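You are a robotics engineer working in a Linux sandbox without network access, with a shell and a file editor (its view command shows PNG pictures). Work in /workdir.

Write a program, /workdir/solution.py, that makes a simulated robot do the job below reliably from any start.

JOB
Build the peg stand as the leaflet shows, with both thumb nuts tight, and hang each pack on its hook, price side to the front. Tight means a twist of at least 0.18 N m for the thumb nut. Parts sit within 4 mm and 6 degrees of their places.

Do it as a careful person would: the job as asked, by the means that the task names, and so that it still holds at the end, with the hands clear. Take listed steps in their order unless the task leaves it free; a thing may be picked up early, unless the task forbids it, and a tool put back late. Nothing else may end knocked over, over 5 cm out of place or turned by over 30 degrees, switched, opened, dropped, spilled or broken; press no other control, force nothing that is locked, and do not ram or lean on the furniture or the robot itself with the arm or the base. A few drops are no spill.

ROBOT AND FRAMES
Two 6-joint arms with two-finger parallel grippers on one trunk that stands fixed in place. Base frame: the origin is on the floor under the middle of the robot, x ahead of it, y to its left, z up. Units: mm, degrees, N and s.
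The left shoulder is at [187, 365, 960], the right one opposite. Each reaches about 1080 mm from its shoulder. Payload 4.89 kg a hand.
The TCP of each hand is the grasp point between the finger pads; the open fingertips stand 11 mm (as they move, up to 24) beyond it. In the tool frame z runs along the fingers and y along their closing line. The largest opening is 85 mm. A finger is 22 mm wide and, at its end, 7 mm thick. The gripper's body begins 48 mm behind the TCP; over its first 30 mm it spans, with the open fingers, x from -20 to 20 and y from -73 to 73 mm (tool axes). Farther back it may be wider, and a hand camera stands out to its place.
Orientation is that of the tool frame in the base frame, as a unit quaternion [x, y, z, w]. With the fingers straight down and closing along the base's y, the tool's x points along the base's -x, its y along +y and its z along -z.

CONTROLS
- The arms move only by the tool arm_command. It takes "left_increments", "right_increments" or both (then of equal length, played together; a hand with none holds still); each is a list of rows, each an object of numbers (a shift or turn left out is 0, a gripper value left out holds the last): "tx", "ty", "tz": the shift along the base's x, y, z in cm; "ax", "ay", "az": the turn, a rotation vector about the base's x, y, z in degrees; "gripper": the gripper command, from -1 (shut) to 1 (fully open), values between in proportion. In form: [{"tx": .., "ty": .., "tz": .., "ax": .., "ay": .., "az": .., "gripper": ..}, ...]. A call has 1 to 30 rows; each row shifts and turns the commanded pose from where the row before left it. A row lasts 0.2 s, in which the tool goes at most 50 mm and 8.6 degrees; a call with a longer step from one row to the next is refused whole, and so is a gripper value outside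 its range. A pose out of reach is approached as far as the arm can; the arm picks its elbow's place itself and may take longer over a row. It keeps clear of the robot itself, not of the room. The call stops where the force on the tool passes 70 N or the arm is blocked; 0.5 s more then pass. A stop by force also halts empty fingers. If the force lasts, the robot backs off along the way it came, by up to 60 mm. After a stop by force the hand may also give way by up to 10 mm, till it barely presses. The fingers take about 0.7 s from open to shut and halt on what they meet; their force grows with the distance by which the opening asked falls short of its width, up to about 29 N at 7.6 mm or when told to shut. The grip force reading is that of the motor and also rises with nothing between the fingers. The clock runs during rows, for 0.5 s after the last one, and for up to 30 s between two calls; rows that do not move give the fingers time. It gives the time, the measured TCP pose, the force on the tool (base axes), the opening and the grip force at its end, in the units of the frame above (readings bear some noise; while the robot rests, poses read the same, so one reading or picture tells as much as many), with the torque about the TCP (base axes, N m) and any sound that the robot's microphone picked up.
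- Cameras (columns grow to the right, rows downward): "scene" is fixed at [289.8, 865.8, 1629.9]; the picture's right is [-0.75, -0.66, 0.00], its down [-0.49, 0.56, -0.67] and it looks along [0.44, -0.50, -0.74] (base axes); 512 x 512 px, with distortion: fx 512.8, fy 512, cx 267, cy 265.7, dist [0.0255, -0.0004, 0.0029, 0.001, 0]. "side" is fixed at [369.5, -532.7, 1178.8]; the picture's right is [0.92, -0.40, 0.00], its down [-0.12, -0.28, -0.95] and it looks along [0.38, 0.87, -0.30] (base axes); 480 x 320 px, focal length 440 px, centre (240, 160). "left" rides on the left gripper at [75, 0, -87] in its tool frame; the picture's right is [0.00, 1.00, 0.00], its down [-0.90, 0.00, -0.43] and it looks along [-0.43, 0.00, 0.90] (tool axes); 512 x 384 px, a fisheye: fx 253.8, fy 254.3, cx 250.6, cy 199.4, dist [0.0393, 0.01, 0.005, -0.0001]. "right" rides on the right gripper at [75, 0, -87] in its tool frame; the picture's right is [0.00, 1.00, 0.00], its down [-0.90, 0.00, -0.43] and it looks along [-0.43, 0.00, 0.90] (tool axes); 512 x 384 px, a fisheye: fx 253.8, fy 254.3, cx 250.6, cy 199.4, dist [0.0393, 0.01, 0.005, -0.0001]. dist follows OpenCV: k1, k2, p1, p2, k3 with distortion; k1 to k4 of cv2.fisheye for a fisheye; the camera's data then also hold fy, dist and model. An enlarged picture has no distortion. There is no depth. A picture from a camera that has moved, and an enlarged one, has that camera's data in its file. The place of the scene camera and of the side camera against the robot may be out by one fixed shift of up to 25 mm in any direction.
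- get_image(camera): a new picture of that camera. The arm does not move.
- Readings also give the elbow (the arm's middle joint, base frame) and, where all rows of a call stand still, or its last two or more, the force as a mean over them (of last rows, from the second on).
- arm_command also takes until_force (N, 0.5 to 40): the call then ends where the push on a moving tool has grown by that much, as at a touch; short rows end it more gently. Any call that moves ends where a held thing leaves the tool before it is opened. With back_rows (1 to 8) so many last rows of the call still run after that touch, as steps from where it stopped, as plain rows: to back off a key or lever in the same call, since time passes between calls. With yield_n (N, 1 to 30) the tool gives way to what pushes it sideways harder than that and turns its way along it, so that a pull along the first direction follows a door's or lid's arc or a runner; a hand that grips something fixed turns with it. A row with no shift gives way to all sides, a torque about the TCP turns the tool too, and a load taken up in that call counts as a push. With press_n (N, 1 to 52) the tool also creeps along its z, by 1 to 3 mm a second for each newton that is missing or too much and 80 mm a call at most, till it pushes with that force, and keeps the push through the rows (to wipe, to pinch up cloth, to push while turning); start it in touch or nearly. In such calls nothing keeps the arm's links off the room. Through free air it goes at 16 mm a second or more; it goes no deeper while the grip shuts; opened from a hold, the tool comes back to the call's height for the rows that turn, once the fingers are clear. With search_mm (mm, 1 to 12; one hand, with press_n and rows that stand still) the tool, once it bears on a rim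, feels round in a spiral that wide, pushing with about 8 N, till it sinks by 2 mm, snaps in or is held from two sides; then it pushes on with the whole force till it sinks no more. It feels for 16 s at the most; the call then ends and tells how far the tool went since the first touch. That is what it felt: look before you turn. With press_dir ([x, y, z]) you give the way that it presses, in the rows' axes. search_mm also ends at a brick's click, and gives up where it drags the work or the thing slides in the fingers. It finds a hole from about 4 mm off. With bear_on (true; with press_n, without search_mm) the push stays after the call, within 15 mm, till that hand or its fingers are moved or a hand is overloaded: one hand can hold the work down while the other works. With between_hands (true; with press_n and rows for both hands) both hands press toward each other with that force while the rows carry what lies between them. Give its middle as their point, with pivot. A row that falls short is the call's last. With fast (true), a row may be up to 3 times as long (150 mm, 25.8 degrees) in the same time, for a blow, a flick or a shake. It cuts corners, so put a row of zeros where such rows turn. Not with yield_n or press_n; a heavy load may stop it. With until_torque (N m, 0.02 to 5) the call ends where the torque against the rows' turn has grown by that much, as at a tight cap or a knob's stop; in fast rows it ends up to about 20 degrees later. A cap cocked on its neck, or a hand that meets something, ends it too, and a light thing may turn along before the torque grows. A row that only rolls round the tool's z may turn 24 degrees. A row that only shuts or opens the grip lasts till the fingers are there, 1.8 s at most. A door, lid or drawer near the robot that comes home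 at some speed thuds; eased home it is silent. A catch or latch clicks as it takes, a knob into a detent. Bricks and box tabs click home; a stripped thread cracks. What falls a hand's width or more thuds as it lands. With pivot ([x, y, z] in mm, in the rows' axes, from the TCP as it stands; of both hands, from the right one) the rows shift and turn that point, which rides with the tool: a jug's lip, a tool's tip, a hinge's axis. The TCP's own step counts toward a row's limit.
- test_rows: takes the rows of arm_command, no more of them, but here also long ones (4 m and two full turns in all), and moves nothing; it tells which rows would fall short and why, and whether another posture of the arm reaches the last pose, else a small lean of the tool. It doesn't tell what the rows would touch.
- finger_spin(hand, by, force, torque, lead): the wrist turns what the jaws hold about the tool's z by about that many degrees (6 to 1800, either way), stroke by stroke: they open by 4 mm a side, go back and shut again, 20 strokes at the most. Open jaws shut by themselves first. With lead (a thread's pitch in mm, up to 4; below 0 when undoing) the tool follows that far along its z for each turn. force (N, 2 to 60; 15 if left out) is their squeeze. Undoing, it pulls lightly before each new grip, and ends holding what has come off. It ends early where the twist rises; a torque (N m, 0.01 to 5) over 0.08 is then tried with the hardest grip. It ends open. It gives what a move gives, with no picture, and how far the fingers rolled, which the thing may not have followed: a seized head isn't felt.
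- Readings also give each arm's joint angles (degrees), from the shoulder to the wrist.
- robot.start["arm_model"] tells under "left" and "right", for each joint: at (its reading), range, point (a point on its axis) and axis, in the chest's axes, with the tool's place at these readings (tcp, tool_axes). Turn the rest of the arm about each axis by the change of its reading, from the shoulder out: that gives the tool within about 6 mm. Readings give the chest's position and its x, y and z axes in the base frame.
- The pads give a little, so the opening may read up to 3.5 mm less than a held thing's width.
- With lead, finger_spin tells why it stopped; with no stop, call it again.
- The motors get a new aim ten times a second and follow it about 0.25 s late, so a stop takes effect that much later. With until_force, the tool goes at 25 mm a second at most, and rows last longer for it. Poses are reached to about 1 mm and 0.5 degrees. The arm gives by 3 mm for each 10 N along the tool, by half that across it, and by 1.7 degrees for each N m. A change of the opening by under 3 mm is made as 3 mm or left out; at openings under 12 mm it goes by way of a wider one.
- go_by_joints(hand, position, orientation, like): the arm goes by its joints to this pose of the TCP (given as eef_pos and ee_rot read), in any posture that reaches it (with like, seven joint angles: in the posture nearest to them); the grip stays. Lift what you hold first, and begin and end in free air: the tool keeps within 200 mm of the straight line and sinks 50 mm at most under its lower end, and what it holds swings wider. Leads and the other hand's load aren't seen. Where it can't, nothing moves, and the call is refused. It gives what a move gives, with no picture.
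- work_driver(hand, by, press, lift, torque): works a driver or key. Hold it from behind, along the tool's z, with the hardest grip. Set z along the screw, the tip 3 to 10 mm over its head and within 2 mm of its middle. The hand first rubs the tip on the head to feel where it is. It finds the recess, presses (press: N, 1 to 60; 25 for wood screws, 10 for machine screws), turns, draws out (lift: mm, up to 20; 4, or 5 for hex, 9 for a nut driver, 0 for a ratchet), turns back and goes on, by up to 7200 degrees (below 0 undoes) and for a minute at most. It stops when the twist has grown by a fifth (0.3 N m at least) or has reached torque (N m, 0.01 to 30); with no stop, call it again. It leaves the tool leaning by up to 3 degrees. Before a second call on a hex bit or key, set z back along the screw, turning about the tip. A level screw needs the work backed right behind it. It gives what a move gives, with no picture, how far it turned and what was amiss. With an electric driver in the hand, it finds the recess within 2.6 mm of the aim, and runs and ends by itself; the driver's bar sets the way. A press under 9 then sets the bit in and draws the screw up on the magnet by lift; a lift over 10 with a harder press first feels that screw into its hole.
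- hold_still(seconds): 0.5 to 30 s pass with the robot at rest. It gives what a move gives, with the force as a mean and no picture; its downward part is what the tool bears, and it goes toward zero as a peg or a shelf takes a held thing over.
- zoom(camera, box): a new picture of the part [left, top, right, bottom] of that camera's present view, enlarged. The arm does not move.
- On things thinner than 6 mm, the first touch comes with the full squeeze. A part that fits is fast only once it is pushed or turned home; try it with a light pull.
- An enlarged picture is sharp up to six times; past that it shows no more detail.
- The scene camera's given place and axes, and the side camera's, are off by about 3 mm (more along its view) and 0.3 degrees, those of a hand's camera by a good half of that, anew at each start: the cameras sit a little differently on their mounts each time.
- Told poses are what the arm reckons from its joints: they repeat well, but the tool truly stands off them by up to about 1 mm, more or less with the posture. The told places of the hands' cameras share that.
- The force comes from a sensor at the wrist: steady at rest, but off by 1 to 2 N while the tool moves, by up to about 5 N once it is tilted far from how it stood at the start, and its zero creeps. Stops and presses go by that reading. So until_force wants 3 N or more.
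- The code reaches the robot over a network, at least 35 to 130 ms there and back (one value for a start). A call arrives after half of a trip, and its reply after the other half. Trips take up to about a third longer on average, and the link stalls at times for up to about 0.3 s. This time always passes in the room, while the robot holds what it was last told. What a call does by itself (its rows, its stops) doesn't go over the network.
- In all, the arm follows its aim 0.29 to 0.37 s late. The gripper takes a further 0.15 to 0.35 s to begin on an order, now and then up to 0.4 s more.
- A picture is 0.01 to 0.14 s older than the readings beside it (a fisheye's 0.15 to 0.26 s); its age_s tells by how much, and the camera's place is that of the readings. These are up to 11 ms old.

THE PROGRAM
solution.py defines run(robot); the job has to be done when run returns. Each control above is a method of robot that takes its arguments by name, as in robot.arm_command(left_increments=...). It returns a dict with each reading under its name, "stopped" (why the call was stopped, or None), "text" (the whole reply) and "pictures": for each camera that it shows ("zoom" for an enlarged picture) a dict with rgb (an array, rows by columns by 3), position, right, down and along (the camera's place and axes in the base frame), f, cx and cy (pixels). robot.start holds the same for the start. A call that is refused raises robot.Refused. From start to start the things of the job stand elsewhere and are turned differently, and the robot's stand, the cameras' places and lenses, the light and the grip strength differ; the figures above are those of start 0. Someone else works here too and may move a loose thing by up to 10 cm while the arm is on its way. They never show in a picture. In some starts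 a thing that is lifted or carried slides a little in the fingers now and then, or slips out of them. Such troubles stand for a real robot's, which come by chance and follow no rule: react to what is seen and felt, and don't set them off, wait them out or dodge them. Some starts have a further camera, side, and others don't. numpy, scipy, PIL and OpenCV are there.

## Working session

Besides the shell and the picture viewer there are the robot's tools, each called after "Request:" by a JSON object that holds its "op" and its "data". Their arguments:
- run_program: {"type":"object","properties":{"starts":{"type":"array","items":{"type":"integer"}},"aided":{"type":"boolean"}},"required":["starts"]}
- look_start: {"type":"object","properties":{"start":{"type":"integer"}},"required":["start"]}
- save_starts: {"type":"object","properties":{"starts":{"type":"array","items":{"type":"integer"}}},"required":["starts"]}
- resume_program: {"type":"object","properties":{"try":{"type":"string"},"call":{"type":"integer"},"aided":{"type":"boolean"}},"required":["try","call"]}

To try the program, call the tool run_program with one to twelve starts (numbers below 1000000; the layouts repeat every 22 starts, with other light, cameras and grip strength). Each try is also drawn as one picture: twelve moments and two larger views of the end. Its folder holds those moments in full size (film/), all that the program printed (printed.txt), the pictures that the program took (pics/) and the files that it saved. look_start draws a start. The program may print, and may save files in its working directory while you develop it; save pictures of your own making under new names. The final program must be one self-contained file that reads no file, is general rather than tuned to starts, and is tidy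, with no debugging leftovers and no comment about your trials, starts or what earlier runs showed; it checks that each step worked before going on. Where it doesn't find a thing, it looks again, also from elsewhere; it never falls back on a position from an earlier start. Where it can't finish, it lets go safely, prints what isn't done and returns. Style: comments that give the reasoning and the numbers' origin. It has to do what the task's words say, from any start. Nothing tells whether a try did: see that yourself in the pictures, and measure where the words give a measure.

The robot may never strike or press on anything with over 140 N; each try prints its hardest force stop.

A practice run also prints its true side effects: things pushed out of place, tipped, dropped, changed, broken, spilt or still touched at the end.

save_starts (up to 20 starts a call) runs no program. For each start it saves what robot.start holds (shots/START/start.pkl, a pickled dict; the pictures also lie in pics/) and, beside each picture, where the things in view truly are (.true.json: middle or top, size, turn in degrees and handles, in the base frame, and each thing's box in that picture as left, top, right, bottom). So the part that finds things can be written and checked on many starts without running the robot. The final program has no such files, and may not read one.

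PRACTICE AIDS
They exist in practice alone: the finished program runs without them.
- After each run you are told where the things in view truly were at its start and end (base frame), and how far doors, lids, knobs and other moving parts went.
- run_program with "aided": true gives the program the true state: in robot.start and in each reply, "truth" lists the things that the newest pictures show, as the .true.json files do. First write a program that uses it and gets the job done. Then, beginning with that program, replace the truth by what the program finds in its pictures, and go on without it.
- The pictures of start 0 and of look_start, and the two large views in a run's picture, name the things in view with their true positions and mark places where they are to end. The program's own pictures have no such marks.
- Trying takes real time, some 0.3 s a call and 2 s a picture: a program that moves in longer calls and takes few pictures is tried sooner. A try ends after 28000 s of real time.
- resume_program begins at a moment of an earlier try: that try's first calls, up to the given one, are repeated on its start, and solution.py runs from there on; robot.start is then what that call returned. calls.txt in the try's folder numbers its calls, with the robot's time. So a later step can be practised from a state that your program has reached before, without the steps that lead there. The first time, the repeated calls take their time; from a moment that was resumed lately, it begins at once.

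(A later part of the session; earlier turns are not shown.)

```bash
cd /workdir; cat src/50*.py src/60*.py
```

```text
# ----------------------------------------------------------------------------------------------
# Finding the parts among everything else on the table.
# ----------------------------------------------------------------------------------------------

def spot_foot(view):
    """The foot in a wide picture, or None: a light plate whose known size tells its distance."""
    grey = cv2.GaussianBlur(cv2.cvtColor(view.rgb, cv2.COLOR_RGB2GRAY), (0, 0), 1.0)
    eye, found = place(view.pose), []
    for level in np.percentile(grey, range(35, 96, 6)):
        # The opening parts the plate from a rail that touches it.
        light = cv2.morphologyEx((grey > level).astype(np.uint8), cv2.MORPH_OPEN, np.ones((9, 9)))
        for outline in cv2.findContours(light, cv2.RETR_LIST, cv2.CHAIN_APPROX_NONE)[0]:
            flat = view.on_plane(outline[:, 0].astype(float), eye - 400 * Z)[:, :2]
            middle, sides, angle = cv2.minAreaRect(flat.astype(np.float32))
            if (min(sides) < 60 or not 2.0 < max(sides) / min(sides) < 2.7
                    or cv2.contourArea(flat.astype(np.float32)) < 0.8 * np.prod(sides)):
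                continue
            middle = eye + (np.r_[middle, eye[2] - 400] - eye) * 300 / max(sides)
            if any(np.linalg.norm(middle - other.middle) < 25 and other.support > 0.6
                   for other in found):
                continue
            for yaw in angle + 90 * (sides[0] > sides[1]) + np.array([0, 180]):
                pose = shift(middle) @ turn(Z, yaw) @ shift(37.5, 0, -PLATE_TOP)
                found.append(Body(FOOT, pose, (10, 10, 15, 0, 0, 2)))
                fit([view], found[-1:], reach=5)
    return max((foot for foot in found if foot.support > 0.4), key=lambda foot: foot.support,
               default=None)


# Colours as hue, spread of hue, and least and most colourfulness. Measured: the posts show 12
# degrees and 1.3, the packs 28 and 1.45, 102 and 0.7, -148 and 0.9; the wooden holders 38 and 0.8
# and the board 33 and 0.38.
RED, BROWN = (9, 12, 0.6, 9), (33, 15, 0.22, 0.6)
GREY, STEEL = (0, 180, 0, 0.25), (0, 180, 0, 0.55)      # steel mirrors the board
PACK_COLOURS = {"orange": (27, 8, 1.0, 9), "green": (102, 30, 0.35, 9), "blue": (-148, 25, 0.45, 9)}


def find_board(views, foot):
    """The room over the work board: the largest patch of brown about the foot."""
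    cells = grid(range(-400, 400, 10), range(-800, 800, 10), [0])
    brown = np.zeros(len(cells), np.uint8)
    for view in views:
        shown, pixels = view.pixels_of(apply(foot.pose, cells))
        brown[shown] |= view.mask(BROWN)[pixels]
    brown = cv2.morphologyEx(brown.reshape(80, -1), cv2.MORPH_OPEN, np.ones((3, 3)))
    patches = cv2.connectedComponents(brown)[1].ravel()
    board = cells[patches == np.bincount(patches, patches > 0).argmax()]
    return Body(Shape([box(*np.percentile(board[:, :2], (0, 100), axis=0).T, (0, 250))], spacing=400),
                foot.pose)


def resting(shape, up, height=0.0):
    """The pose in which the shape's direction up points upward, with its lowest point at height."""
    pose = inverse(frame(shape.middle, up, Y if abs(unit(up)[1]) < 0.5 else X))
    return raised(pose, height - apply(pose, shape.skin)[:, 2].min())


class Kind:
    """What to look for: a shape, its colour, and the ways in which it may rest on the board.

    symmetry: the turn about its z after which it is the same. rests: its poses over the board,
    first the one in which it comes. tilt: by how much it wobbles in them. anchor: a point that
    shows its colour from all sides. paint: points that have the colour; they lie inside a part
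    that is all of one colour, or else on its surface, as do the plain ones. twins: the axes of
    the half turns that change its looks but little.
    """

    def __init__(self, name, shape, colour, symmetry, rests, tilt, anchor, paint, plain=(), twins=()):
        self.name, self.shape, self.colour, self.symmetry = name, shape, colour, symmetry
        self.rests, self.tilt, self.anchor = rests, tilt, anchor
        self.spots = np.vstack([paint, np.reshape(plain, (-1, 3))])
        self.painted = np.arange(len(self.spots)) < len(paint)
        self.twins = [shift(shape.middle) @ turn(axis, 180) @ shift(-shape.middle) for axis in twins]

    def body(self, pose, tilt):
        """A part of this kind that may be a little off in place, height and heading."""
        return Body(self.shape, pose, (3, 3, 4, tilt, tilt, 3),
                    inverse(pose) @ shift(apply(pose, self.shape.middle)))

    def likeness(self, views, body, others=()):
        """The share of the visible spots that look as they should."""
        agree, others = [[False]], others if self.painted.all() else [body, *others]
        for view in views:
            shown, pixels = view.pixels_of(apply(body.pose, self.spots), others)
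            agree.append(view.mask(self.colour)[pixels] == self.painted[shown])
        return np.concatenate(agree).mean()


def rests(shape, *ups):
    return [resting(shape, np.array(up, float)) for up in ups]


# A fallen post or rail often has one end on a socket or a holder, some 40 mm up.
POSTS = Kind("post", POST, RED, 90, rests(POST, Z, X, (1, 0, 0.2), (1, 0, -0.2)), 1, (0, 0, 110),
             grid((-5, 5), (-5, 5), range(10, 171, 10)))
RAILS = Kind("rail", RAIL, GREY, 180, rests(RAIL, Z, X), 0.2, (0, 37, 18),
             grid([0], range(-110, 111, 10), (10, 15)), twins=[Y])
NUTS = Kind("thumb nut", NUT, GREY, 1, rests(NUT, Z, -Z, X), 0.2, (0, 0, 12),
            grid(range(-8, 9, 4), range(-8, 9, 4), [10]), twins=[Y])
# The hooks come on a bar that is 40 mm high. Off it, the prong's weight tips them onto its end.
HOOKS = Kind("hook", HOOK, STEEL, 360,
             [shift(0, 0, 40), *rests(HOOK, (0.1, 0, 1), (0.12, 1, 0), (0.12, -1, 0), -X, (0.3, 0, -1))],
             1, (TAB_X, 0, -8), np.vstack([grid([TAB_X], (-6, 0, 6), (-18, -6, 6)),
                                           grid(range(-60, -9, 5), [0], [PRONG_Z])]))


def pack_kind(name):
    """The price side is coloured all over but for its window; of the back, only the header is."""
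    paint = np.vstack([grid((-1, 1), (-22, -16, -10, 10, 16, 22), (-2, 3, 8)),
                       grid([-1], (-25, 25), range(-90, -10, 10))])
    plain = np.vstack([grid([1], (-25, 25), range(-90, -10, 10)),
                       grid((-11, 11), (-8, 0, 8), (-66, -58, -50))])
    return Kind(f"{name} pack", PACK, PACK_COLOURS[name], 360,
                rests(PACK, Z, Y, (-1, 0, 1.5), *grid([-1], (0, -0.7, 0.7), (0, -0.4, 0.4))), 3,
                (0, 15, 3), paint, plain, (X, Y, Z))


PACKS = {name: pack_kind(name) for name in PACK_COLOURS}


def seed_pixels(view, colour, stride):
    """A grid of the pixels that have the colour."""
    mask = view.mask(colour)[::stride, ::stride]
    if colour in (GREY, STEEL):     # so are the table and the plate, but they don't stand out
        small = cv2.blur(view.rgb, (stride, stride))[::stride, ::stride]
        mask = mask & (cv2.dilate(cv2.absdiff(small, cv2.medianBlur(small, 23)).max(axis=2), None) > 12)
    return float(stride) * np.argwhere(mask)[:, ::-1]


def leads(view, kind, poses, region, known):
    """Likely poses of the kind in one picture, each with a score. In each of the resting poses,
    its anchor is tried at all spots of its colour that no known body explains."""
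    floor = region.pose[2, 3]
    pixels = seed_pixels(view, kind.colour, max(1, round(2.5 / view.pixel_size(
        view.on_plane(view.centre, floor * Z)[0]))))
    pixels = pixels[~view.hidden(view.on_plane(pixels, (floor + PLATE_TOP + 4) * Z), known, 3)]
    for rest in poses:
        anchor, skin = apply(rest, kind.anchor), apply(rest, kind.shape.skin)
        seeds = view.on_plane(pixels, (floor + anchor[2]) * Z)
        seeds = seeds[region.shape.solids[0].depth(apply(inverse(region.pose), seeds)) < 10]
        # From one turn to the next, the part's ends move by about 6 mm.
        yaws = np.arange(0, kind.symmetry if abs(rest[2, 2]) > 0.999 else 360,
                         np.degrees(6 / np.hypot(*(skin - anchor).T[:2]).max()))
        # The taller the part, the faster its outline changes from place to place.
        cells = np.unique(seeds[:, :2] // (6000 / skin[:, 2].max()), axis=0, return_inverse=True)[1]
        for cell in np.unique(cells):
            spots = seeds[cells.ravel() == cell]
            middle = spots.mean(axis=0)
            turned = [shift(middle) @ turn(Z, yaw) @ shift(-anchor) @ rest for yaw in yaws]
            scores = np.array([match([view], Body(kind.shape, pose), spots - middle, 3)
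                               for pose in turned])
            while scores.max() > 0.12:
                which, where = np.unravel_index(scores.argmax(), scores.shape)
                yield scores.max(), shift(spots[where] - middle) @ turned[which]
                scores[:, np.linalg.norm(spots - spots[where], axis=1) < 25] = 0


def settle(views, kind, pose, known, askew):
    """The part near this pose that fits the pictures best; its merit tells how well. It is taken
    to be turned over, or to lie askew where that is allowed, only if that fits clearly better."""
    def fitted(pose, tilt, axes, reaches, doubt):
        body = kind.body(pose, tilt)
        for reach in reaches:       # the ends move by that much from one turn to the next
            turns = grid(*[(-1, 0, 1)] * len(axes)) @ axes * np.degrees(reach / kind.shape.radius)
            search(views, body, reach, turns=turns, others=known, steps=3)
        body = kind.body(body.pose, tilt)
        for reach in (8, 4):
            fit(views, [body], others=known, reach=reach)
        # Any picture has something that fits the one corner that shows of a hidden part.
        shown = sorted(view.pixels_of(apply(body.pose, kind.shape.skin), known)[0].mean()
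                       for view in views)[-2:]
        body.merit = body.support * kind.likeness(views, body, known) * np.sqrt(np.mean(shown))
        return body.merit - doubt, body, tilt, doubt

    found = [fitted(pose, kind.tilt, [Z], (9, 4.5, 2.2), 0)]
    if askew:
        found.append(fitted(pose, 4, [X, Y, Z], (12, 9, 9, 4.5, 2.2), 0.04))
    _, best, tilt, doubt = max(found, key=lambda entry: entry[0])
    found += [fitted(best.pose @ twin, tilt, [Z], [3], doubt + 0.02) for twin in kind.twins]
    log('   settle', kind.name, [round(float(f[1].merit), 2) for f in found]) if len(views) < 4 else 0  #dev
    return max(found, key=lambda entry: entry[0])[1]


def hunt(views, kind, count, poses, region, known, hints=()):
    """Parts of the kind in the region, apart from the known bodies, the likeliest first: count
    of them should be there, resting in one of the poses or near one of the hints."""
    ranked = sorted((lead for view in views for lead in leads(view, kind, poses, region, known)),
                    key=lambda lead: -lead[0])[:100 + 50 * len(poses)]
    bodies = sorted((Body(kind.shape, pose) for _, pose in ranked),
                    key=lambda body: -search(views, body, 7, others=known, steps=3))
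    tried = [Body(kind.shape, pose) for pose in hints]
    for body in bodies:
        skin = apply(body.pose, kind.shape.skin)
        if len(tried) < 2 * count + 3 + len(poses) and all(
                np.linalg.norm(skin - apply(other.pose, kind.shape.skin), axis=1).mean() > 8
                for other in tried):
            tried.append(body)
    found = []
    for body in sorted((settle(views, kind, body.pose, known, len(poses) > 1) for body in tried),
                       key=lambda body: -body.merit):
        if body.merit > 0.25 and all(np.hypot(*(body.middle - other.middle)[:2]) > 25
                                     for other in found):
            found.append(body)
    return found


# In the leaflet's print the packs' colours are duller.
PRINTED = {"orange": (20, 12, 0.25, 9), "green": (115, 40, 0.13, 9), "blue": (-140, 25, 0.25, 9)}


def printed_masks(view):
    """Where light paper bears each of the packs' colours."""
    paper = np.percentile(view.rgb.reshape(-1, 3), 70, axis=0)
    light = cv2.blur(view.rgb[..., 1], (61, 61)) > 0.5 * paper[1]
    return {name: (colour_mask(view.rgb * paper.mean() / paper, colour) & light).astype(np.float32)
            for name, colour in PRINTED.items()}


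def green_prints(masks):
    """The boxes (left, top, width, height) of the green patches, the largest first. Nothing in
    the leaflet is green but the one pack."""
    joined = cv2.morphologyEx(masks["green"].astype(np.uint8), cv2.MORPH_CLOSE, np.ones((5, 5)))
    boxes = cv2.connectedComponentsWithStats(joined)[2][1:]
    return [found[:4] for found in sorted(boxes, key=lambda found: -found[4])[:3] if found[4] > 8]


def read_order(view, to_the_left):
    """The packs' colours from left to right in an enlarged part of the leaflet, or None.

    The three are drawn alike, evenly spaced in a row, and closer together than they are wide
    twice over; that tells them from the parts list and from the posts, which are orange too.
    """
    masks, scores = printed_masks(view), {}
    for left, top, width, height in green_prints(masks):
        if not 25 < width < 80:
            continue
        pattern = np.pad(masks["green"][top:top + height, left:left + width], 4)
        alike = {name: cv2.matchTemplate(np.pad(mask, 400), pattern, cv2.TM_CCOEFF_NORMED)
                 for name, mask in masks.items()}
        pitches = np.mgrid[-2 * width:2 * width, -2 * width:2 * width].reshape(2, -1).T
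        lengths = np.linalg.norm(pitches, axis=1)
        pitches = pitches[(0.9 * width < lengths) & (lengths < 2 * width)
                          & (pitches @ unit(to_the_left) < -0.6 * lengths)]
        for order in itertools.permutations(masks):
            spots = {name: (left + 396, top + 396) + (slot - order.index("green")) * pitches
                     for slot, name in enumerate(order)}
            score = np.min([alike[name][v, u] for name, spot in spots.items()
                            for u, v in [spot.T]], axis=0).max()
            scores[order] = max(score, scores.get(order, 0))
    ranked = sorted(scores, key=scores.get, reverse=True)
    log('order',[(o,round(float(scores[o]),2)) for o in ranked[:2]])  #dev
    return ranked[0] if ranked and scores[ranked[0]] > max(0.35, scores[ranked[1]] + 0.12) else None


# ----------------------------------------------------------------------------------------------
# How the parts are held, and where they go.
# ----------------------------------------------------------------------------------------------

class Grasp:
    """The tool's pose in a part's frame, the part's width there, and how far to open for it."""

    def __init__(self, pose, width, opening, cost=0.0):
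        self.pose, self.width, self.opening, self.cost = pose, width, opening, cost


def grasps(point, approach, closing, width, opening, leans=(0,), cost=0.0):
    """Grasps with the camera on either side, leaning about the closing line by each of leans.
    The fingers point at the point, and their leading corner ends level with it."""
    return [Grasp(shift(point) @ turn(closing, lean) @ frame((0, 0, 0), approach, side * closing)
                  @ shift(0, 0, -fingertip(width) - 11 * np.tan(np.radians(abs(lean)))),
                  width, opening, cost + 2 * abs(lean)) for lean in leans for side in (1, -1)]


# In all grasps the fingertips stay 3 mm or more over what lies under them. Each part has one for
# the way it comes. The others are for a part that has fallen: leaning ones reach under the stand,
# narrow and shallow ones go between other things, and one at 45 degrees to two of a part's sides
# turns it from the one to the other.
ASLANT = (0, -20, 20, -35, 35)


def post_grasps():
    yield from grasps(Z * (SHOULDER - 31), -Z, Y, 16, 40)
    for z in (95, 65, 125):     # near its centre of mass
        yield from grasps((-4, 0, z), -X, Y, 16, 34, (-45, -25, 0, 25), 60 + abs(z - 95))
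        yield from grasps((0, 0, z), -X, Y, 16, 23, (-25, 0), 140 + abs(z - 95))


def rail_grasps():
    for y in (0, -30, 30):
        for up in (1, -1):
            yield from grasps((0, y, 12.5 - 7.5 * up), -up * Z, X, 6, 26, cost=3 * abs(y))
            yield from grasps((0, y, 12.5 - 3.5 * up), -up * Z, X, 6, 16, cost=3 * abs(y) + 40)
    for y in (-18, 18):         # beside the middle notch
        yield from grasps((-6, y, 12.5), -X, Z, 25, 42, cost=60)
        yield from grasps((-2, y, 12.5), -X, Z, 25, 33, cost=120)


def nut_grasps():
    for opening, cost in ((50, 0), (38, 40)):
        for up in (1, -1):
            yield from grasps(Z * (9 - 5 * up), -up * Z, Y, 30, opening, (0, 20), cost)
            yield from grasps((-4.3, 0, 9 + 1.8 * up), (-1, 0, -up), Y, 30, opening, cost=cost + 90)
        yield from grasps((-8, 0, 10), -X, Y, 30, opening, (0, -20, 20), cost + 120)


def hook_grasps():
    """By the tab, across both plates, across their width or across the front one's height."""
    yield from grasps((TAB_X, 0, 4.1), -Z, X, 2, 17)
    yield from grasps((0, 0, -13), -Z, X, 11, 24, ASLANT + (-10, 10), 40)
    yield from grasps((-2, 0, -13), -Z, Y, 20, 34, ASLANT, 100)
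    yield from grasps((-2, 0, 2), Z, Y, 20, 34, ASLANT, 100)
    for side in (1, -1):
        yield from grasps((0, 0.8 * side, -6.3), (0, -side, -1), X, 11, 24, cost=90)
        yield from grasps((0, 7.8 * side, -5.3), (0, -side, 1), X, 11, 24, cost=130)
        yield from grasps((0, -6 * side, -1.5), -side * Y, X, 11, 24, ASLANT[:3], 100)
        yield from grasps((-2, -6 * side, -7.8), -side * Y, Z, 37, 50, ASLANT, 120)
        yield from grasps((2.5, 0, -8 - 6 * side), X, Y, 20, 34, (30 * side, 45 * side), 60)
        yield from grasps((2.5, 8 * side, -7.8), X, Z, 37, 50, (30 * side, 45 * side), 120)


def pack_grasps():
    """A card is pinched at a top corner, which leaves its hole free, or taken by its blister,
    which cannot buckle."""
    for side in (1, -1):
        yield from grasps((0, 19.5 * side, -4), -Z, X, 2, 16, (0, -10 * side, -20 * side), 5 - 5 * side)
        yield from grasps((0, 10 * side, 2), (0, -side, -1), X, 2, 16, cost=100)
        yield from grasps((0, 12 * side, -15), -side * Y, X, 2, 16, ASLANT, 140)
        yield from grasps((2.5 * side, 0, -58), -side * X, Y, 40, 52, range(-40, 41, 10), 60)
        yield from grasps((2.5 * side, 0, -58), -side * X, Z, 46, 58, range(-40, 41, 10), 90)


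GRASPS = {POST: [*post_grasps()], RAIL: [*rail_grasps()], NUT: [*nut_grasps()],
          HOOK: [*hook_grasps()], PACK: [*pack_grasps()]}
# How a part may be laid down on the board to be taken anew. A rail or a pack that lies on its
# face can only be turned over on the stand: put on the wrong way round, and then taken off again.
LAID_DOWN = {POST: rests(POST, X), RAIL: rests(RAIL, Z, -Z, X), NUT: rests(NUT, Z, X, -Z),
             HOOK: HOOKS.rests[1:], PACK: rests(PACK, -X, X)}
WRONG_WAY_ROUND = {RAIL: RAILS.twins, PACK: [turn(Z, 180)]}
# Seen from above in the leaflet, the cards hang 34 mm in front of the rail's middle.
HANGING = np.array([-34, 0, PRONG_Z + 2 - HOLE_RADIUS])
# The way of a card's hole along the prong, in the hook's frame.
THREADING = [PRONG_TIP - 16 * X, PRONG_TIP, PRONG_BEND, np.array([HANGING[0], 0, PRONG_Z]), HANGING]
NUT_TRAVEL = 7.0        # from where a nut rests on the stud's tip down to the rail


class Seat:
    """A place in the finished stand.

    base: the seats that have to be filled first. where: gives the pose in which a part is let go
    there. entry: how far above that pose it first meets the stand. mouth: the point of the part,
    in its own frame, that does so. play: how far above that pose it may stop and yet be home;
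    more than half of the lowest step on which it could stand instead.
    """

    def __init__(self, name, kind, base, where, entry=0.0, mouth=(0, 0, 0), play=5.0):
        self.name, self.kind, self.base, self.where = name, kind, base, where
        self.entry, self.mouth, self.play = entry, mouth, play
        self.part, self.done, self.stale = None, False, False
        self.tried = collections.Counter()      # how often each grasp was tried for it

    @property
    def ready(self):
        return all(seat.done for seat in self.base)

    def way_in(self):
        """The part's poses from free air to its place."""
        if self.kind.shape is PACK:
            return [self.where() @ shift(point - HANGING) for point in THREADING]
        return [raised(self.where(), self.entry + 30), self.where()]

    def holds(self, part):
        """Whether the part is well within the 4 mm and 6 degrees that are allowed here."""
        off = step_between(self.where(), part.pose)
        if self.kind is NUTS:       # anywhere on the thread
            off[2] -= np.clip(off[2], -NUT_TRAVEL, 0)
        yaw, half = heading((inverse(self.where()) @ part.pose)[:3, 0]), self.kind.symmetry / 2
        return (np.linalg.norm(off[:3]) < 3.2 and angle_between(axis_of(part.pose, 2), Z) < 4.5
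                and abs((yaw + half) % (2 * half) - half) < 5.5)


class Stop:
    """Where a part is taken or left: its poses from free air to there, and how to bring it in."""

    def __init__(self, way, bring=None, final=False):
        self.way, self.bring, self.final = way, bring, final


def plan_stand(foot, order):
    """The seats in the leaflet's order. Each pose comes from the parts below as last measured."""
    def level(point, height, along):
        return frame(np.r_[point[:2], foot.at(0, 0, PLATE_TOP + height)[2]], Z, along)

    def stud(post):
        return post.part.at(0, 0, STUD_TOP)

    def post_pose(y):
        return foot.pose @ shift(0, y, PLATE_TOP)

    def rail_pose():
        left, right = map(stud, posts)
        return level((left + right) / 2, SHOULDER, left - right)

    def nut_pose(post):
        return level(stud(post), SHOULDER + RAIL_TOP + NUT_TRAVEL, axis_of(foot.pose, 1))

    def hook_pose(y):
        along = axis_of(rail.part.pose, 1)
        along *= np.sign(along @ axis_of(foot.pose, 1))
        return level(place(rail.part.pose) + y * along, SHOULDER + NOTCH_FLOOR, along)

    def pack_pose(hook):
        return frame(hook.part.at(*HANGING), Z, axis_of(hook.where(), 1))

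    sides = {"left": SPAN, "right": -SPAN}
    posts = [Seat(f"{side} post", POSTS, [], functools.partial(post_pose, y),
                  SOCKET_TOP - PLATE_TOP) for side, y in sides.items()]
    rail = Seat("rail", RAILS, posts, rail_pose, STUD_TOP - SHOULDER, (0, 0, NOTCH_FLOOR))
    nuts = [Seat(f"{side} thumb nut", NUTS, [post, rail], functools.partial(nut_pose, post), 4,
                 play=2.8) for side, post in zip(sides, posts)]
    hooks = [Seat(f"{side} hook", HOOKS, [rail], functools.partial(hook_pose, y), 31,
                  (-20, 0, -10), 2.8) for side, y in zip(("left", "middle", "right"), NOTCHES)]
    packs = [Seat(f"{colour} pack", PACKS[colour], [hook], functools.partial(pack_pose, hook))
             for colour, hook in zip(order, hooks)]
    return posts + [rail] + nuts + hooks + packs
```

```bash
cd /workdir; cat src/70*.py
```

```text
# ----------------------------------------------------------------------------------------------
# The job.
# ----------------------------------------------------------------------------------------------

SHOULDERS = {"left": np.array([187.0, 365, 960]), "right": np.array([187.0, -365, 960])}
# The table under the foot, and the layer over it in which the holders of the parts stand.
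TABLE = Shape([box((-400, 400), (-800, 800), (-60, 0))], spacing=400)
HOLDERS = Shape([box((-400, 400), (-800, 800), (-60, 50))], spacing=400)
SUPPLY = {POSTS: 2, **{kind: 1 for kind in PACKS.values()}, RAILS: 1, NUTS: 2, HOOKS: 3}
BACK_OFF = 60.0
PITCH = 1.25            # of the studs' M8 thread


def vantage(point, azimuth, pitch, away):
    """A pose of the tool from which its camera sees the point beside the fingers."""
    return shift(point) @ turn(Z, azimuth) @ turn(Y, -pitch) @ DOWN @ shift(-30, 0, -away)


class Job:
    def __init__(self, robot):
        self.link = Link(robot)
        self.arm, self.helper = Arm(self.link, "left"), Arm(self.link, "right")
        self.arm.other, self.helper.other = self.helper, self.arm
        self.foot, self.order, self.seats, self.surveys = None, None, [], 0
        self.origin = None      # where the held part came from
        self.loose = {kind: [] for kind in SUPPLY}

    # -- what is known

    def bodies(self, *but):
        known = [self.foot, *(seat.part for seat in self.seats if seat.part is not None),
                 *itertools.chain(*self.loose.values())]
        return [body for body in known if body not in but]

    def obstacles(self, *but):
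        return [Body(TABLE, self.foot.pose), *self.bodies(*but)]

    def travel(self, goal, opening=None, arm=None):
        (arm or self.arm).travel(goal, [Body(HOLDERS, self.foot.pose), *self.bodies()], opening)

    def free(self, pose, arm=None):
        arm = arm or self.arm
        return arm.room_at([pose], [Body(HOLDERS, self.foot.pose), *self.bodies()],
                           arm.opening).min() > 10

    # -- getting to know the table

    def park(self, arm):
        """Over the shoulder's height the hand clears all that stands on the table."""
        rest = shift(SHOULDERS[arm.side] + (300, 0, 150)) @ DOWN
        arm.move(raised(arm.aim, max(0, rest[2, 3] - arm.aim[2, 3])), rest)

    def find_foot(self):
        arm = self.arm
        arm.move(raised(arm.aim, max(0, SHOULDERS["left"][2] + 150 - arm.aim[2, 3])))
        for ahead, aside in ((590, 0), (520, -200), (520, 200), (420, 0), (420, -400)):
            arm.move(shift(SHOULDERS["left"] + (ahead, aside, 150)) @ DOWN)
            foot = spot_foot(arm.look_wide())
            if foot is not None:
                return foot
        raise Trouble("the foot of the stand is not to be seen")

    def overview(self):
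        """Six overlapping pictures of the board; each new survey takes them from other angles."""
        views, yaw = [], (0, 35, -35)[self.surveys % 3]
        self.surveys += 1
        for ahead, aside in ((-85, 0), (-85, 260), (-230, 260), (-230, 0), (-230, -260), (-85, -260)):
            pose = (self.foot.pose @ shift(ahead, aside, 360) @ turn(Y, -15 * (ahead < -100))
                    @ turn(Z, yaw) @ DOWN)
            if self.free(pose):
                self.travel(pose)
                views.append(self.arm.look(self.foot.at(-65, aside, 0), 215))
        return views

    def take_stock(self, views):
        """Find the parts that are not yet built in; the big and plain ones first, so that they
        are known where they hide the small ones."""
        self.loose = {kind: [] for kind in SUPPLY}
        for kind, count in SUPPLY.items():
            count -= sum(seat.kind is kind and seat.part is not None for seat in self.seats)
            # The thin hooks are hard to tell from other things while the posts stand before them.
            if count and (kind is not HOOKS or self.seats):
                # A part that slipped over its seat may have fallen into it.
                hints = [seat.where() for seat in self.seats
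                         if seat.kind is kind and seat.part is None and seat.ready]
                self.loose[kind] = hunt(views, kind, count, self.foot.pose[2, 3], self.bodies(),
                                        self.surveys < 4, hints)
                log('stock', kind.name, *[err(b) + ';' for b in self.loose[kind]])  #dev

    def calibrate(self):
        """Learn how the camera sits on the hand by looking at the sockets from many sides: rolls
        tell its place across the tool, and leans its place along it."""
        left, right = (self.foot.pose @ shift(0, y, SOCKET_TOP) for y in (SPAN, -SPAN))
        sights = [(left, turn(Z, yaw), away) for yaw, away in (
            (0, 140), (90, 140), (170, 140), (170, 45), (90, 45), (0, 45), (-90, 45), (-90, 140))]
        sights += [(socket, turn(Z, azimuth) @ turn(Y, -28), 90)
                   for socket, azimuth in ((left, -80), (left, -40), (left, 40), (right, 80),
                                           (right, 40), (right, -40))]
        sights += [(right, np.eye(4), 140), (right, np.eye(4), 45)]
        views = []
        for socket, attitude, away in sights:
            pose = socket @ attitude @ DOWN @ shift(0, 0, -away)
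            if self.free(pose):
                self.travel(pose)
                views.append(self.arm.look(place(socket), 35))
        self.foot = self.foot.loosened(3, 3, 3, 0.05, 0.05, 1)
        fit(views, [self.foot], [self.arm.mount], reach=22)
        if fit(views, [self.foot], [self.arm.mount], reach=8) < 0.4:
            raise Trouble("the camera could not be calibrated on the foot")
        log('calibrated', len(views), self.foot.pose, self.foot.support, self.arm.mount.pose)  #dev

    def read_leaflet(self):
        """The leaflet leans behind the foot. Green specks in it are enlarged till one proves to
        be the middle of the row of packs."""
        for aside in (0, 120, -120):
            self.travel(self.foot.pose @ shift(0, aside, 300) @ turn(Y, -40) @ DOWN)
            sheet = self.foot.at(230, aside, 90)
            whole = self.arm.look(sheet, 280)
            for left, top, width, height in green_prints(printed_masks(whole)):
                speck = whole.on_plane((left + width / 2, top + height / 2), sheet,
                                       axis_of(whole.pose, 2))[0]
                view = self.arm.look(speck, 90)
                order = read_order(view, view.project(speck + axis_of(self.foot.pose, 1))
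                                   - view.project(speck))
                if order is not None:
                    return order
        raise Trouble("the order of the packs could not be read from the leaflet")

    def prepare(self):
        self.park(self.helper)
        self.foot = self.find_foot()
        views = self.overview()
        self.foot = self.foot.loosened(4, 4, 5, 0.05, 0.05, 1)
        fit(views, [self.foot], [self.arm.mount], reach=10)
        plate = apply(self.foot.pose, grid(range(-50, 10, 5), range(-100, 101, 10), [PLATE_TOP]))
        grey = np.median(np.vstack([view.rgb[view.pixels_of(plate)[1]] for view in views]), axis=0)
        self.arm.mount.grey = grey / grey.mean()
        log('foot', self.foot.pose, self.foot.support)  #dev
        self.take_stock(views)
        self.calibrate()
        self.order = self.read_leaflet()
        self.seats = plan_stand(self.foot, self.order)

    # -- looking closely

    def inspect(self, body, point=None, radius=None):
        """Two pictures of a body, or of a part of it, from well apart."""
        point = body.middle if point is None else point
        radius = body.shape.radius + 15 if radius is None else radius
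        views = []
        for side in (1, -1):
            for more, pitch, azimuth in itertools.product((0, 50, 110), (25, 40), (40, 20)):
                pose = vantage(point, side * azimuth, pitch, max(120, radius + 45) + more)
                if self.free(pose):
                    self.travel(pose)
                    views.append(self.arm.look(point, radius))
                    break
        return views

    def measure(self, body, views, reach=0):
        """Fit the body, which may be reach mm off, to the pictures; tell if they show it."""
        others = self.bodies(body)
        if reach:
            search(views, body, reach, turns=np.outer((-4, 0, 4), Z), others=others, steps=6)
        search(views, body, 3, others=others, steps=6)
        body.guess = body.pose
        fit(views, [body], others=others, reach=8)
        return fit(views, [body], others=others, reach=4) > 0.35

    def call_helper(self):
        """The hand that holds a part sees it from one side only, and a card just edge-on. So the
        other hand watches from the front right; the stand tells exactly where its camera is."""
        middle = self.foot.at(-30, 0, 150)
        self.travel(self.foot.pose @ vantage((-30, 0, 150), 45, 55, 400), arm=self.helper)
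        held = Body(self.arm.load.shape, self.arm.pose @ self.arm.load.pose)
        stand = [Body(body.shape, body.pose)
                 for body in (self.foot, *(seat.part for seat in self.seats if seat.done))]
        view = self.helper.look(middle - 40 * Z, 200)
        for reach in (8, 4):
            fit([view], stand, [self.helper.mount], [held], reach)
        log('helper', self.helper.mount.pose, [round(float(b.support), 2) for b in stand])  #dev
        snap('helper', [view], stand, [held])  #dev

    def measure_load(self, mouth):
        """Measure how the load sits in the fingers. They hold it on their middle plane, but it
        can slide in that plane and turn about their closing line."""
        arm, shape, others = self.arm, self.arm.load.shape, self.bodies()
        x, y, z = arm.pose[:3, :3].T
        near, far = (Body(shape, arm.pose @ arm.load.pose, (0.7, 0.15, 0.7, 0.2, 1, 0.3),
                          inverse(arm.load.pose) @ shift(0, 0, 15)) for _ in range(2))
        views = [self.helper.look(near.middle, shape.radius + 25), arm.look(near.at(*mouth), 60)]
        # From one turn to the next, the far end of the load moves by 3 mm.
        step = np.degrees(3 / (np.linalg.norm(near.middle - place(arm.pose)) + shape.radius))
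        search(views, far, 12, (x, z), np.outer(step * np.arange(-6, 7), y), others, 8)
        search(views, far, 3, (x, z), np.outer(step / 3 * np.arange(-3, 4), y), others, 6)
        far.guess = far.pose
        for body, reach in itertools.product((near, far), (8, 4)):
            fit(views, [body], others=others, reach=reach)
        # A slide is believed only where it fits clearly better than none.
        held = far if far.support > near.support + 0.05 else near
        rel = lambda b: step_between(arm.pose @ arm.load.pose @ b.pivot, b.pose @ b.pivot)[[0, 2, 4]]  #dev
        log('in hand', 'SLID' * (held is far), rel(near), near.support, rel(far), far.support, err(held))  #dev
        snap('hand', views, [held], others)  #dev
        if held.support < 0.25:
            raise Trouble("the part is not to be seen in the hand")
        arm.load.pose = inverse(arm.pose) @ held.pose

    # -- fetching

    def way_out(self, body, pose):
        """The tool's poses from a grasp into free air."""
        for seat in self.seats:
            if seat.kind.shape is body.shape is PACK and seat.base[0].part is not None:
                hook = seat.base[0].part
                hole = apply(inverse(hook.pose), place(body.pose))
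                if PRONG_TIP[0] < hole[0] < 0 and np.hypot(hole[1], hole[2] - PRONG_Z) < 10:
                    return [shift(hook.at(*point) - place(body.pose)) @ pose
                            for point in [(hole[0], 0, PRONG_Z), *THREADING[2::-1]]]
        return [raised(pose, 20), raised(pose, 20) @ shift(0, 0, -45)]

    def choose_grasp(self, body, kind, way):
        """The easiest grasp with which the body can be taken and brought along the way, or None.
        The body is given that one of its like poses that goes with the grasp."""
        options, obstacles = [], self.obstacles(body)
        for spin in range(0, 360, max(kind.symmetry, 30)):
            for grasp in GRASPS[body.shape]:
                ends = body.pose @ turn(Z, spin) @ grasp.pose, way[-1] @ grasp.pose
                twist = sum(np.linalg.norm(rotation_between(DOWN, end)) for end in ends)
                if all(axis_of(end, 2)[2] < -0.3 for end in ends):
                    options.append((grasp.cost + twist / 4, spin, grasp, *ends))
        back = shift(0, 0, -BACK_OFF)
        for _, spin, grasp, start, end in sorted(options, key=lambda option: option[0]):
            moves = ([start @ back, start, *self.way_out(body, start)],
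                     [*(pose @ grasp.pose for pose in way), end @ back])
            if all(self.arm.room_at(move, obstacles, grasp.opening).min() > -0.5 for move in moves):
                body.pose = body.pose @ turn(Z, spin)
                return grasp
        return None

    def locate(self, seat):
        """A loose part for the seat, measured closely, and the pictures of it."""
        kind = seat.kind
        if not self.loose[kind]:
            self.take_stock(self.overview())
        if not self.loose[kind]:
            raise Trouble(f"no {kind.name} is to be seen")
        body = min(self.loose[kind], key=lambda body: distance(body.pose, seat.where()))
        views = self.inspect(body)
        seen = self.measure(body, views, 12)
        log('inspected', seat.name, err(body), kind.likeness(views, body, self.bodies(body)))  #dev
        snap('inspect', views, [body], self.bodies())  #dev
        if not seen:
            self.loose[kind] = []
            raise Trouble(f"the {kind.name} is no longer where it was")
        return body, views

    def take(self, body, kind, grasp, views):
        arm = self.arm
        arm.grasp = grasp
        self.travel(body.pose @ grasp.pose @ shift(0, 0, -BACK_OFF), grasp.opening)
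        # The last look comes right before the grasp, in case the part was moved meanwhile.
        view = arm.look(body.middle, body.shape.radius + 10)
        self.measure(body, [*views, view])
        still_there = fit([view], [Body(body.shape, body.pose)], others=self.bodies(body))
        log('hover', still_there, err(body))  #dev
        snap('hover', [view], [body], self.bodies())  #dev
        if still_there < 0.25:
            self.loose[kind] = []
            raise Trouble(f"the {kind.name} is no longer where it was")
        pose = body.pose @ grasp.pose
        arm.move(pose @ shift(0, 0, -BACK_OFF + 15))
        if arm.feel(pose, force=5):
            raise Trouble(f"the fingers met something on their way to the {kind.name}")
        width = arm.grip(0)
        log('gripped', width, pose)  #dev
        if not grasp.width - max(1, grasp.width / 10) < width < grasp.width + 2:
            raise Trouble(f"the fingers did not close on the {kind.name}")
        way = self.way_out(body, arm.aim)
        self.loose[kind].remove(body)
        arm.load, self.origin = Body(body.shape, inverse(arm.pose) @ body.pose), body.pose
        arm.move(*way, step=6)

    def clear_spots(self, body):
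        """Poses in which a lying body could lie before the foot, well within the arm's reach."""
        up = min(np.vstack([np.eye(3), -np.eye(3)]), key=lambda way: -way @ body.pose[2, :3])
        if up[2]:
            return []
        flat = inverse(frame(body.shape.middle, up, np.cross(up, Z)))
        flat = raised(flat, -apply(flat, body.shape.skin)[:, 2].min())
        spots = [self.foot.pose @ shift(-163, aside, 0) @ flat for aside in (-40, 60, -140, 140)]
        return [pose for pose in spots if all(
            other.gap(apply(pose, body.shape.skin), 9) > 4 for other in self.bodies(body))]

    def fetch(self, seat):
        """Take a part so that it can go into the seat. One that lies too far off or askew is
        first laid down nearer, and a pack on its face is hung up backward and then turned."""
        kind = seat.kind
        for _ in range(4):
            body, views = self.locate(seat)
            grasp = self.choose_grasp(body, kind, seat.way_in())
            if grasp is not None:
                return self.take(body, kind, grasp, views)
            backward = [pose @ turn(Z, 180) for pose in seat.way_in()]
            ways = [backward] * (kind.shape is PACK)
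            for way in ways + [[raised(pose, 70), pose] for pose in self.clear_spots(body)]:
                grasp = self.choose_grasp(body, kind, way)
                if grasp is not None:
                    log('stopover', way[-1], grasp.pose)  #dev
                    self.take(body, kind, grasp, views)
                    if way is backward:
                        self.hang(way)
                    else:
                        self.set_down(way[-1])
                    self.loose[kind].append(self.let_go())
                    break
            else:
                break
        raise Trouble(f"the hand cannot take the {kind.name} as it lies")

    # -- building in

    def holding_at(self, pose):
        """The tool's pose that brings its load to this one."""
        return pose @ inverse(self.arm.load.pose)

    def lower_into(self, seat):
        """Lower the load into its seat. Where it stands on a rim, try again a little aside."""
        arm = self.arm
        self.travel(self.holding_at(seat.way_in()[0]))
        self.call_helper()
        self.measure_load(seat.mouth)
        arm.move(self.holding_at(raised(seat.where(), seat.entry + 5)), step=15)
        self.measure_load(seat.mouth)
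        for miss in [(0, 0)] + [radius * np.array([np.cos(angle), np.sin(angle)])
                                for radius in (1, 2) for angle in np.radians(range(0, 360, 60))]:
            target = shift(*miss, 0) @ seat.where()
            arm.move(self.holding_at(raised(target, seat.entry + 3)), step=10)
            touched = arm.feel(self.holding_at(raised(target, -4)), force=5, step=2.5)
            short = (arm.pose @ arm.load.pose)[2, 3] - target[2, 3]
            log('peck', np.array(miss, float), touched, short, arm.reading('wrist_force'))  #dev
            if not touched:
                raise Trouble(f"the {seat.name} meets nothing where it should sit")
            if short < seat.play:
                return
        raise Trouble(f"the {seat.name} does not go home")

    def hang(self, way):
        """Thread the held pack onto a prong."""
        arm, hole = self.arm, (0, 0, -30)
        self.travel(self.holding_at(shift(0.8 * (place(way[0]) - place(way[1]))) @ way[0]))
        self.call_helper()
        self.measure_load(hole)
        for _ in range(3):
            arm.move(self.holding_at(way[0]), step=10)
            self.measure_load(hole)
            arm.move(self.holding_at(way[0]), step=10)
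            if not arm.feel(*map(self.holding_at, way[1:-1]), force=4, step=2.5):
                self.measure_load(hole)
                arm.move(self.holding_at(way[-1]), step=2)
                return
        raise Trouble("the pack does not go onto the prong")

    def set_down(self, pose):
        self.travel(self.holding_at(raised(pose, 70)))
        self.arm.feel(self.holding_at(raised(pose, -12)), force=4)

    def let_go(self):
        arm = self.arm
        body = Body(arm.load.shape, arm.pose @ arm.load.pose, (2, 2, 2, 2, 2, 3))
        arm.grip(arm.grasp.opening)
        arm.load = None
        arm.move(arm.aim @ shift(0, 0, -BACK_OFF), step=12)
        self.park(self.helper)
        return body

    def check(self, seat):
        """Measure the part in a seat; tell if it is well within the 4 mm and 6 degrees allowed."""
        part = seat.part = seat.part.loosened(1.5, 1.5, 1, 1, 1, 2)
        views = self.inspect(part)
        seen = self.measure(part, views, 8)
        off = step_between(seat.where(), part.pose)
        if seat.kind is NUTS:       # anywhere on the thread and turned any way
            off[2], off[5] = off[2] - np.clip(off[2], -NUT_TRAVEL, 0), 0
        log('check', seat.name, seen, off, err(part))  #dev
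        snap('check', views, [part], self.bodies())  #dev
        seat.stale = False
        return seen and np.linalg.norm(off[:3]) < 3.2 and np.linalg.norm(off[3:]) < 4.5

    def twist(self, count):
        """The torque with which the hand turns clockwise, as the mean of some readings."""
        readings = [self.arm.reading("torque")[2]]
        for _ in range(count - 1):
            self.arm.send([{}])
            readings.append(self.arm.reading("torque")[2])
        return np.mean(readings)

    def tighten(self, seat):
        """Turn the nut down in strokes over the whole range of the wrist, then in small steps
        till the twist that the wrist holds is half again as much as is asked."""
        arm, nut, grasp = self.arm, seat.part, GRASPS[NUT][0]
        pose = shift(place(nut.pose)) @ grasp.pose
        lowest = (raised(seat.where(), -NUT_TRAVEL) @ grasp.pose)[2, 3]
        self.travel(raised(pose, 30), 38)
        if arm.feel(pose, force=5):
            raise Trouble("the fingers met something on their way to the nut")
        zero, twist = self.twist(5), 0
        for _ in range(12):
            arm.roll(165 - arm.joints[-1])
            width = arm.grip(0)
            if abs(width - grasp.width) > 2:
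                raise Trouble("the fingers did not close on the thumb nut")
            while twist < 0.28 and arm.joints[-1] > -160:
                left = arm.joints[-1] + 165
                if twist < 0.06 and arm.roll(-left, min(left * PITCH / 360, arm.aim[2, 3] - lowest),
                                             until_torque=0.1):
                    break
                # A stop by torque relaxes the wrist, and the twist then grows by 0.01 a degree.
                arm.roll(-np.clip((0.31 - twist) / 0.012, 3, 12))
                twist = self.twist(3) - zero
                log('  more', arm.joints[-1], twist)  #dev
            log('stroke', width, arm.joints[-1], place(arm.pose), arm.reading('wrist_force'))  #dev
            arm.grip(38)
            if twist >= 0.28:
                break
        arm.move(raised(arm.aim, BACK_OFF), step=20)
        nut.pose = raised(seat.where(), -NUT_TRAVEL)
        for other in self.seats:        # the twist swings the rail and the other post a little
            other.stale = other.part is not None
        if twist < 0.28:
            raise Trouble(f"the {seat.name} does not get tight")

    def fill(self, seat):
        for base in seat.base:
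            if base.stale:
                self.check(base)
        if seat.part is None:
            if self.arm.load is None:
                self.fetch(seat)
            if seat.kind.shape is PACK:
                self.hang(seat.way_in())
            else:
                self.lower_into(seat)
            seat.part = self.let_go()
            if not self.check(seat):
                self.loose[seat.kind].append(seat.part)
                seat.part = None
                raise Trouble(f"the {seat.name} does not sit right")
        if seat.kind is NUTS:
            self.tighten(seat)
        seat.done = True

    # -- when something goes wrong

    def recover(self):
        """Bring the hand into free air, with its load if it still has one."""
        arm = self.arm
        arm.send([{}] * 3)
        arm.resync()
        log('recover', arm.pose, arm.opening, arm.load is not None, [(t['name'][-8:], t['centre'], t['yaw'], t['tilt']) for t in self.link.readings.get('truth') or [] if 'yaw' in t and _NAMES.get(id(arm.load and arm.load.shape), '-') in t['name']])  #dev
        if arm.load is not None and arm.opening < arm.grasp.width - max(1, arm.grasp.width / 10):
            arm.load = None         # it may have struck other parts as it fell
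            self.loose = {kind: [] for kind in SUPPLY}
        if arm.load is not None:
            arm.move(*self.way_out(Body(arm.load.shape, arm.pose @ arm.load.pose), arm.aim), step=6)
        elif arm.grasp is not None:
            arm.grip(arm.grasp.opening)
            arm.move(arm.aim @ shift(0, 0, -BACK_OFF), step=12)
        self.park(self.helper)

    def put_back(self):
        if self.arm.load is not None:
            self.set_down(self.origin)
            self.let_go()
            self.loose = {kind: [] for kind in SUPPLY}

    def build(self):
        for seat in self.seats:
            for attempt in range(6 * seat.ready):
                try:
                    if attempt % 2 == 0:
                        self.put_back()
                    self.fill(seat)
                    checkpoint(self)  #dev
                    break
                except Trouble as trouble:
                    print(f"{seat.name}: {trouble}")
                    self.recover()
                    checkpoint(self)  #dev
            self.put_back()


def run(robot):
    job = Job(robot)
    job.prepare()
    checkpoint(job)  #dev
    job.build()
    job.park(job.arm)
    print("not done:", [seat.name for seat in job.seats if not seat.done])
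```

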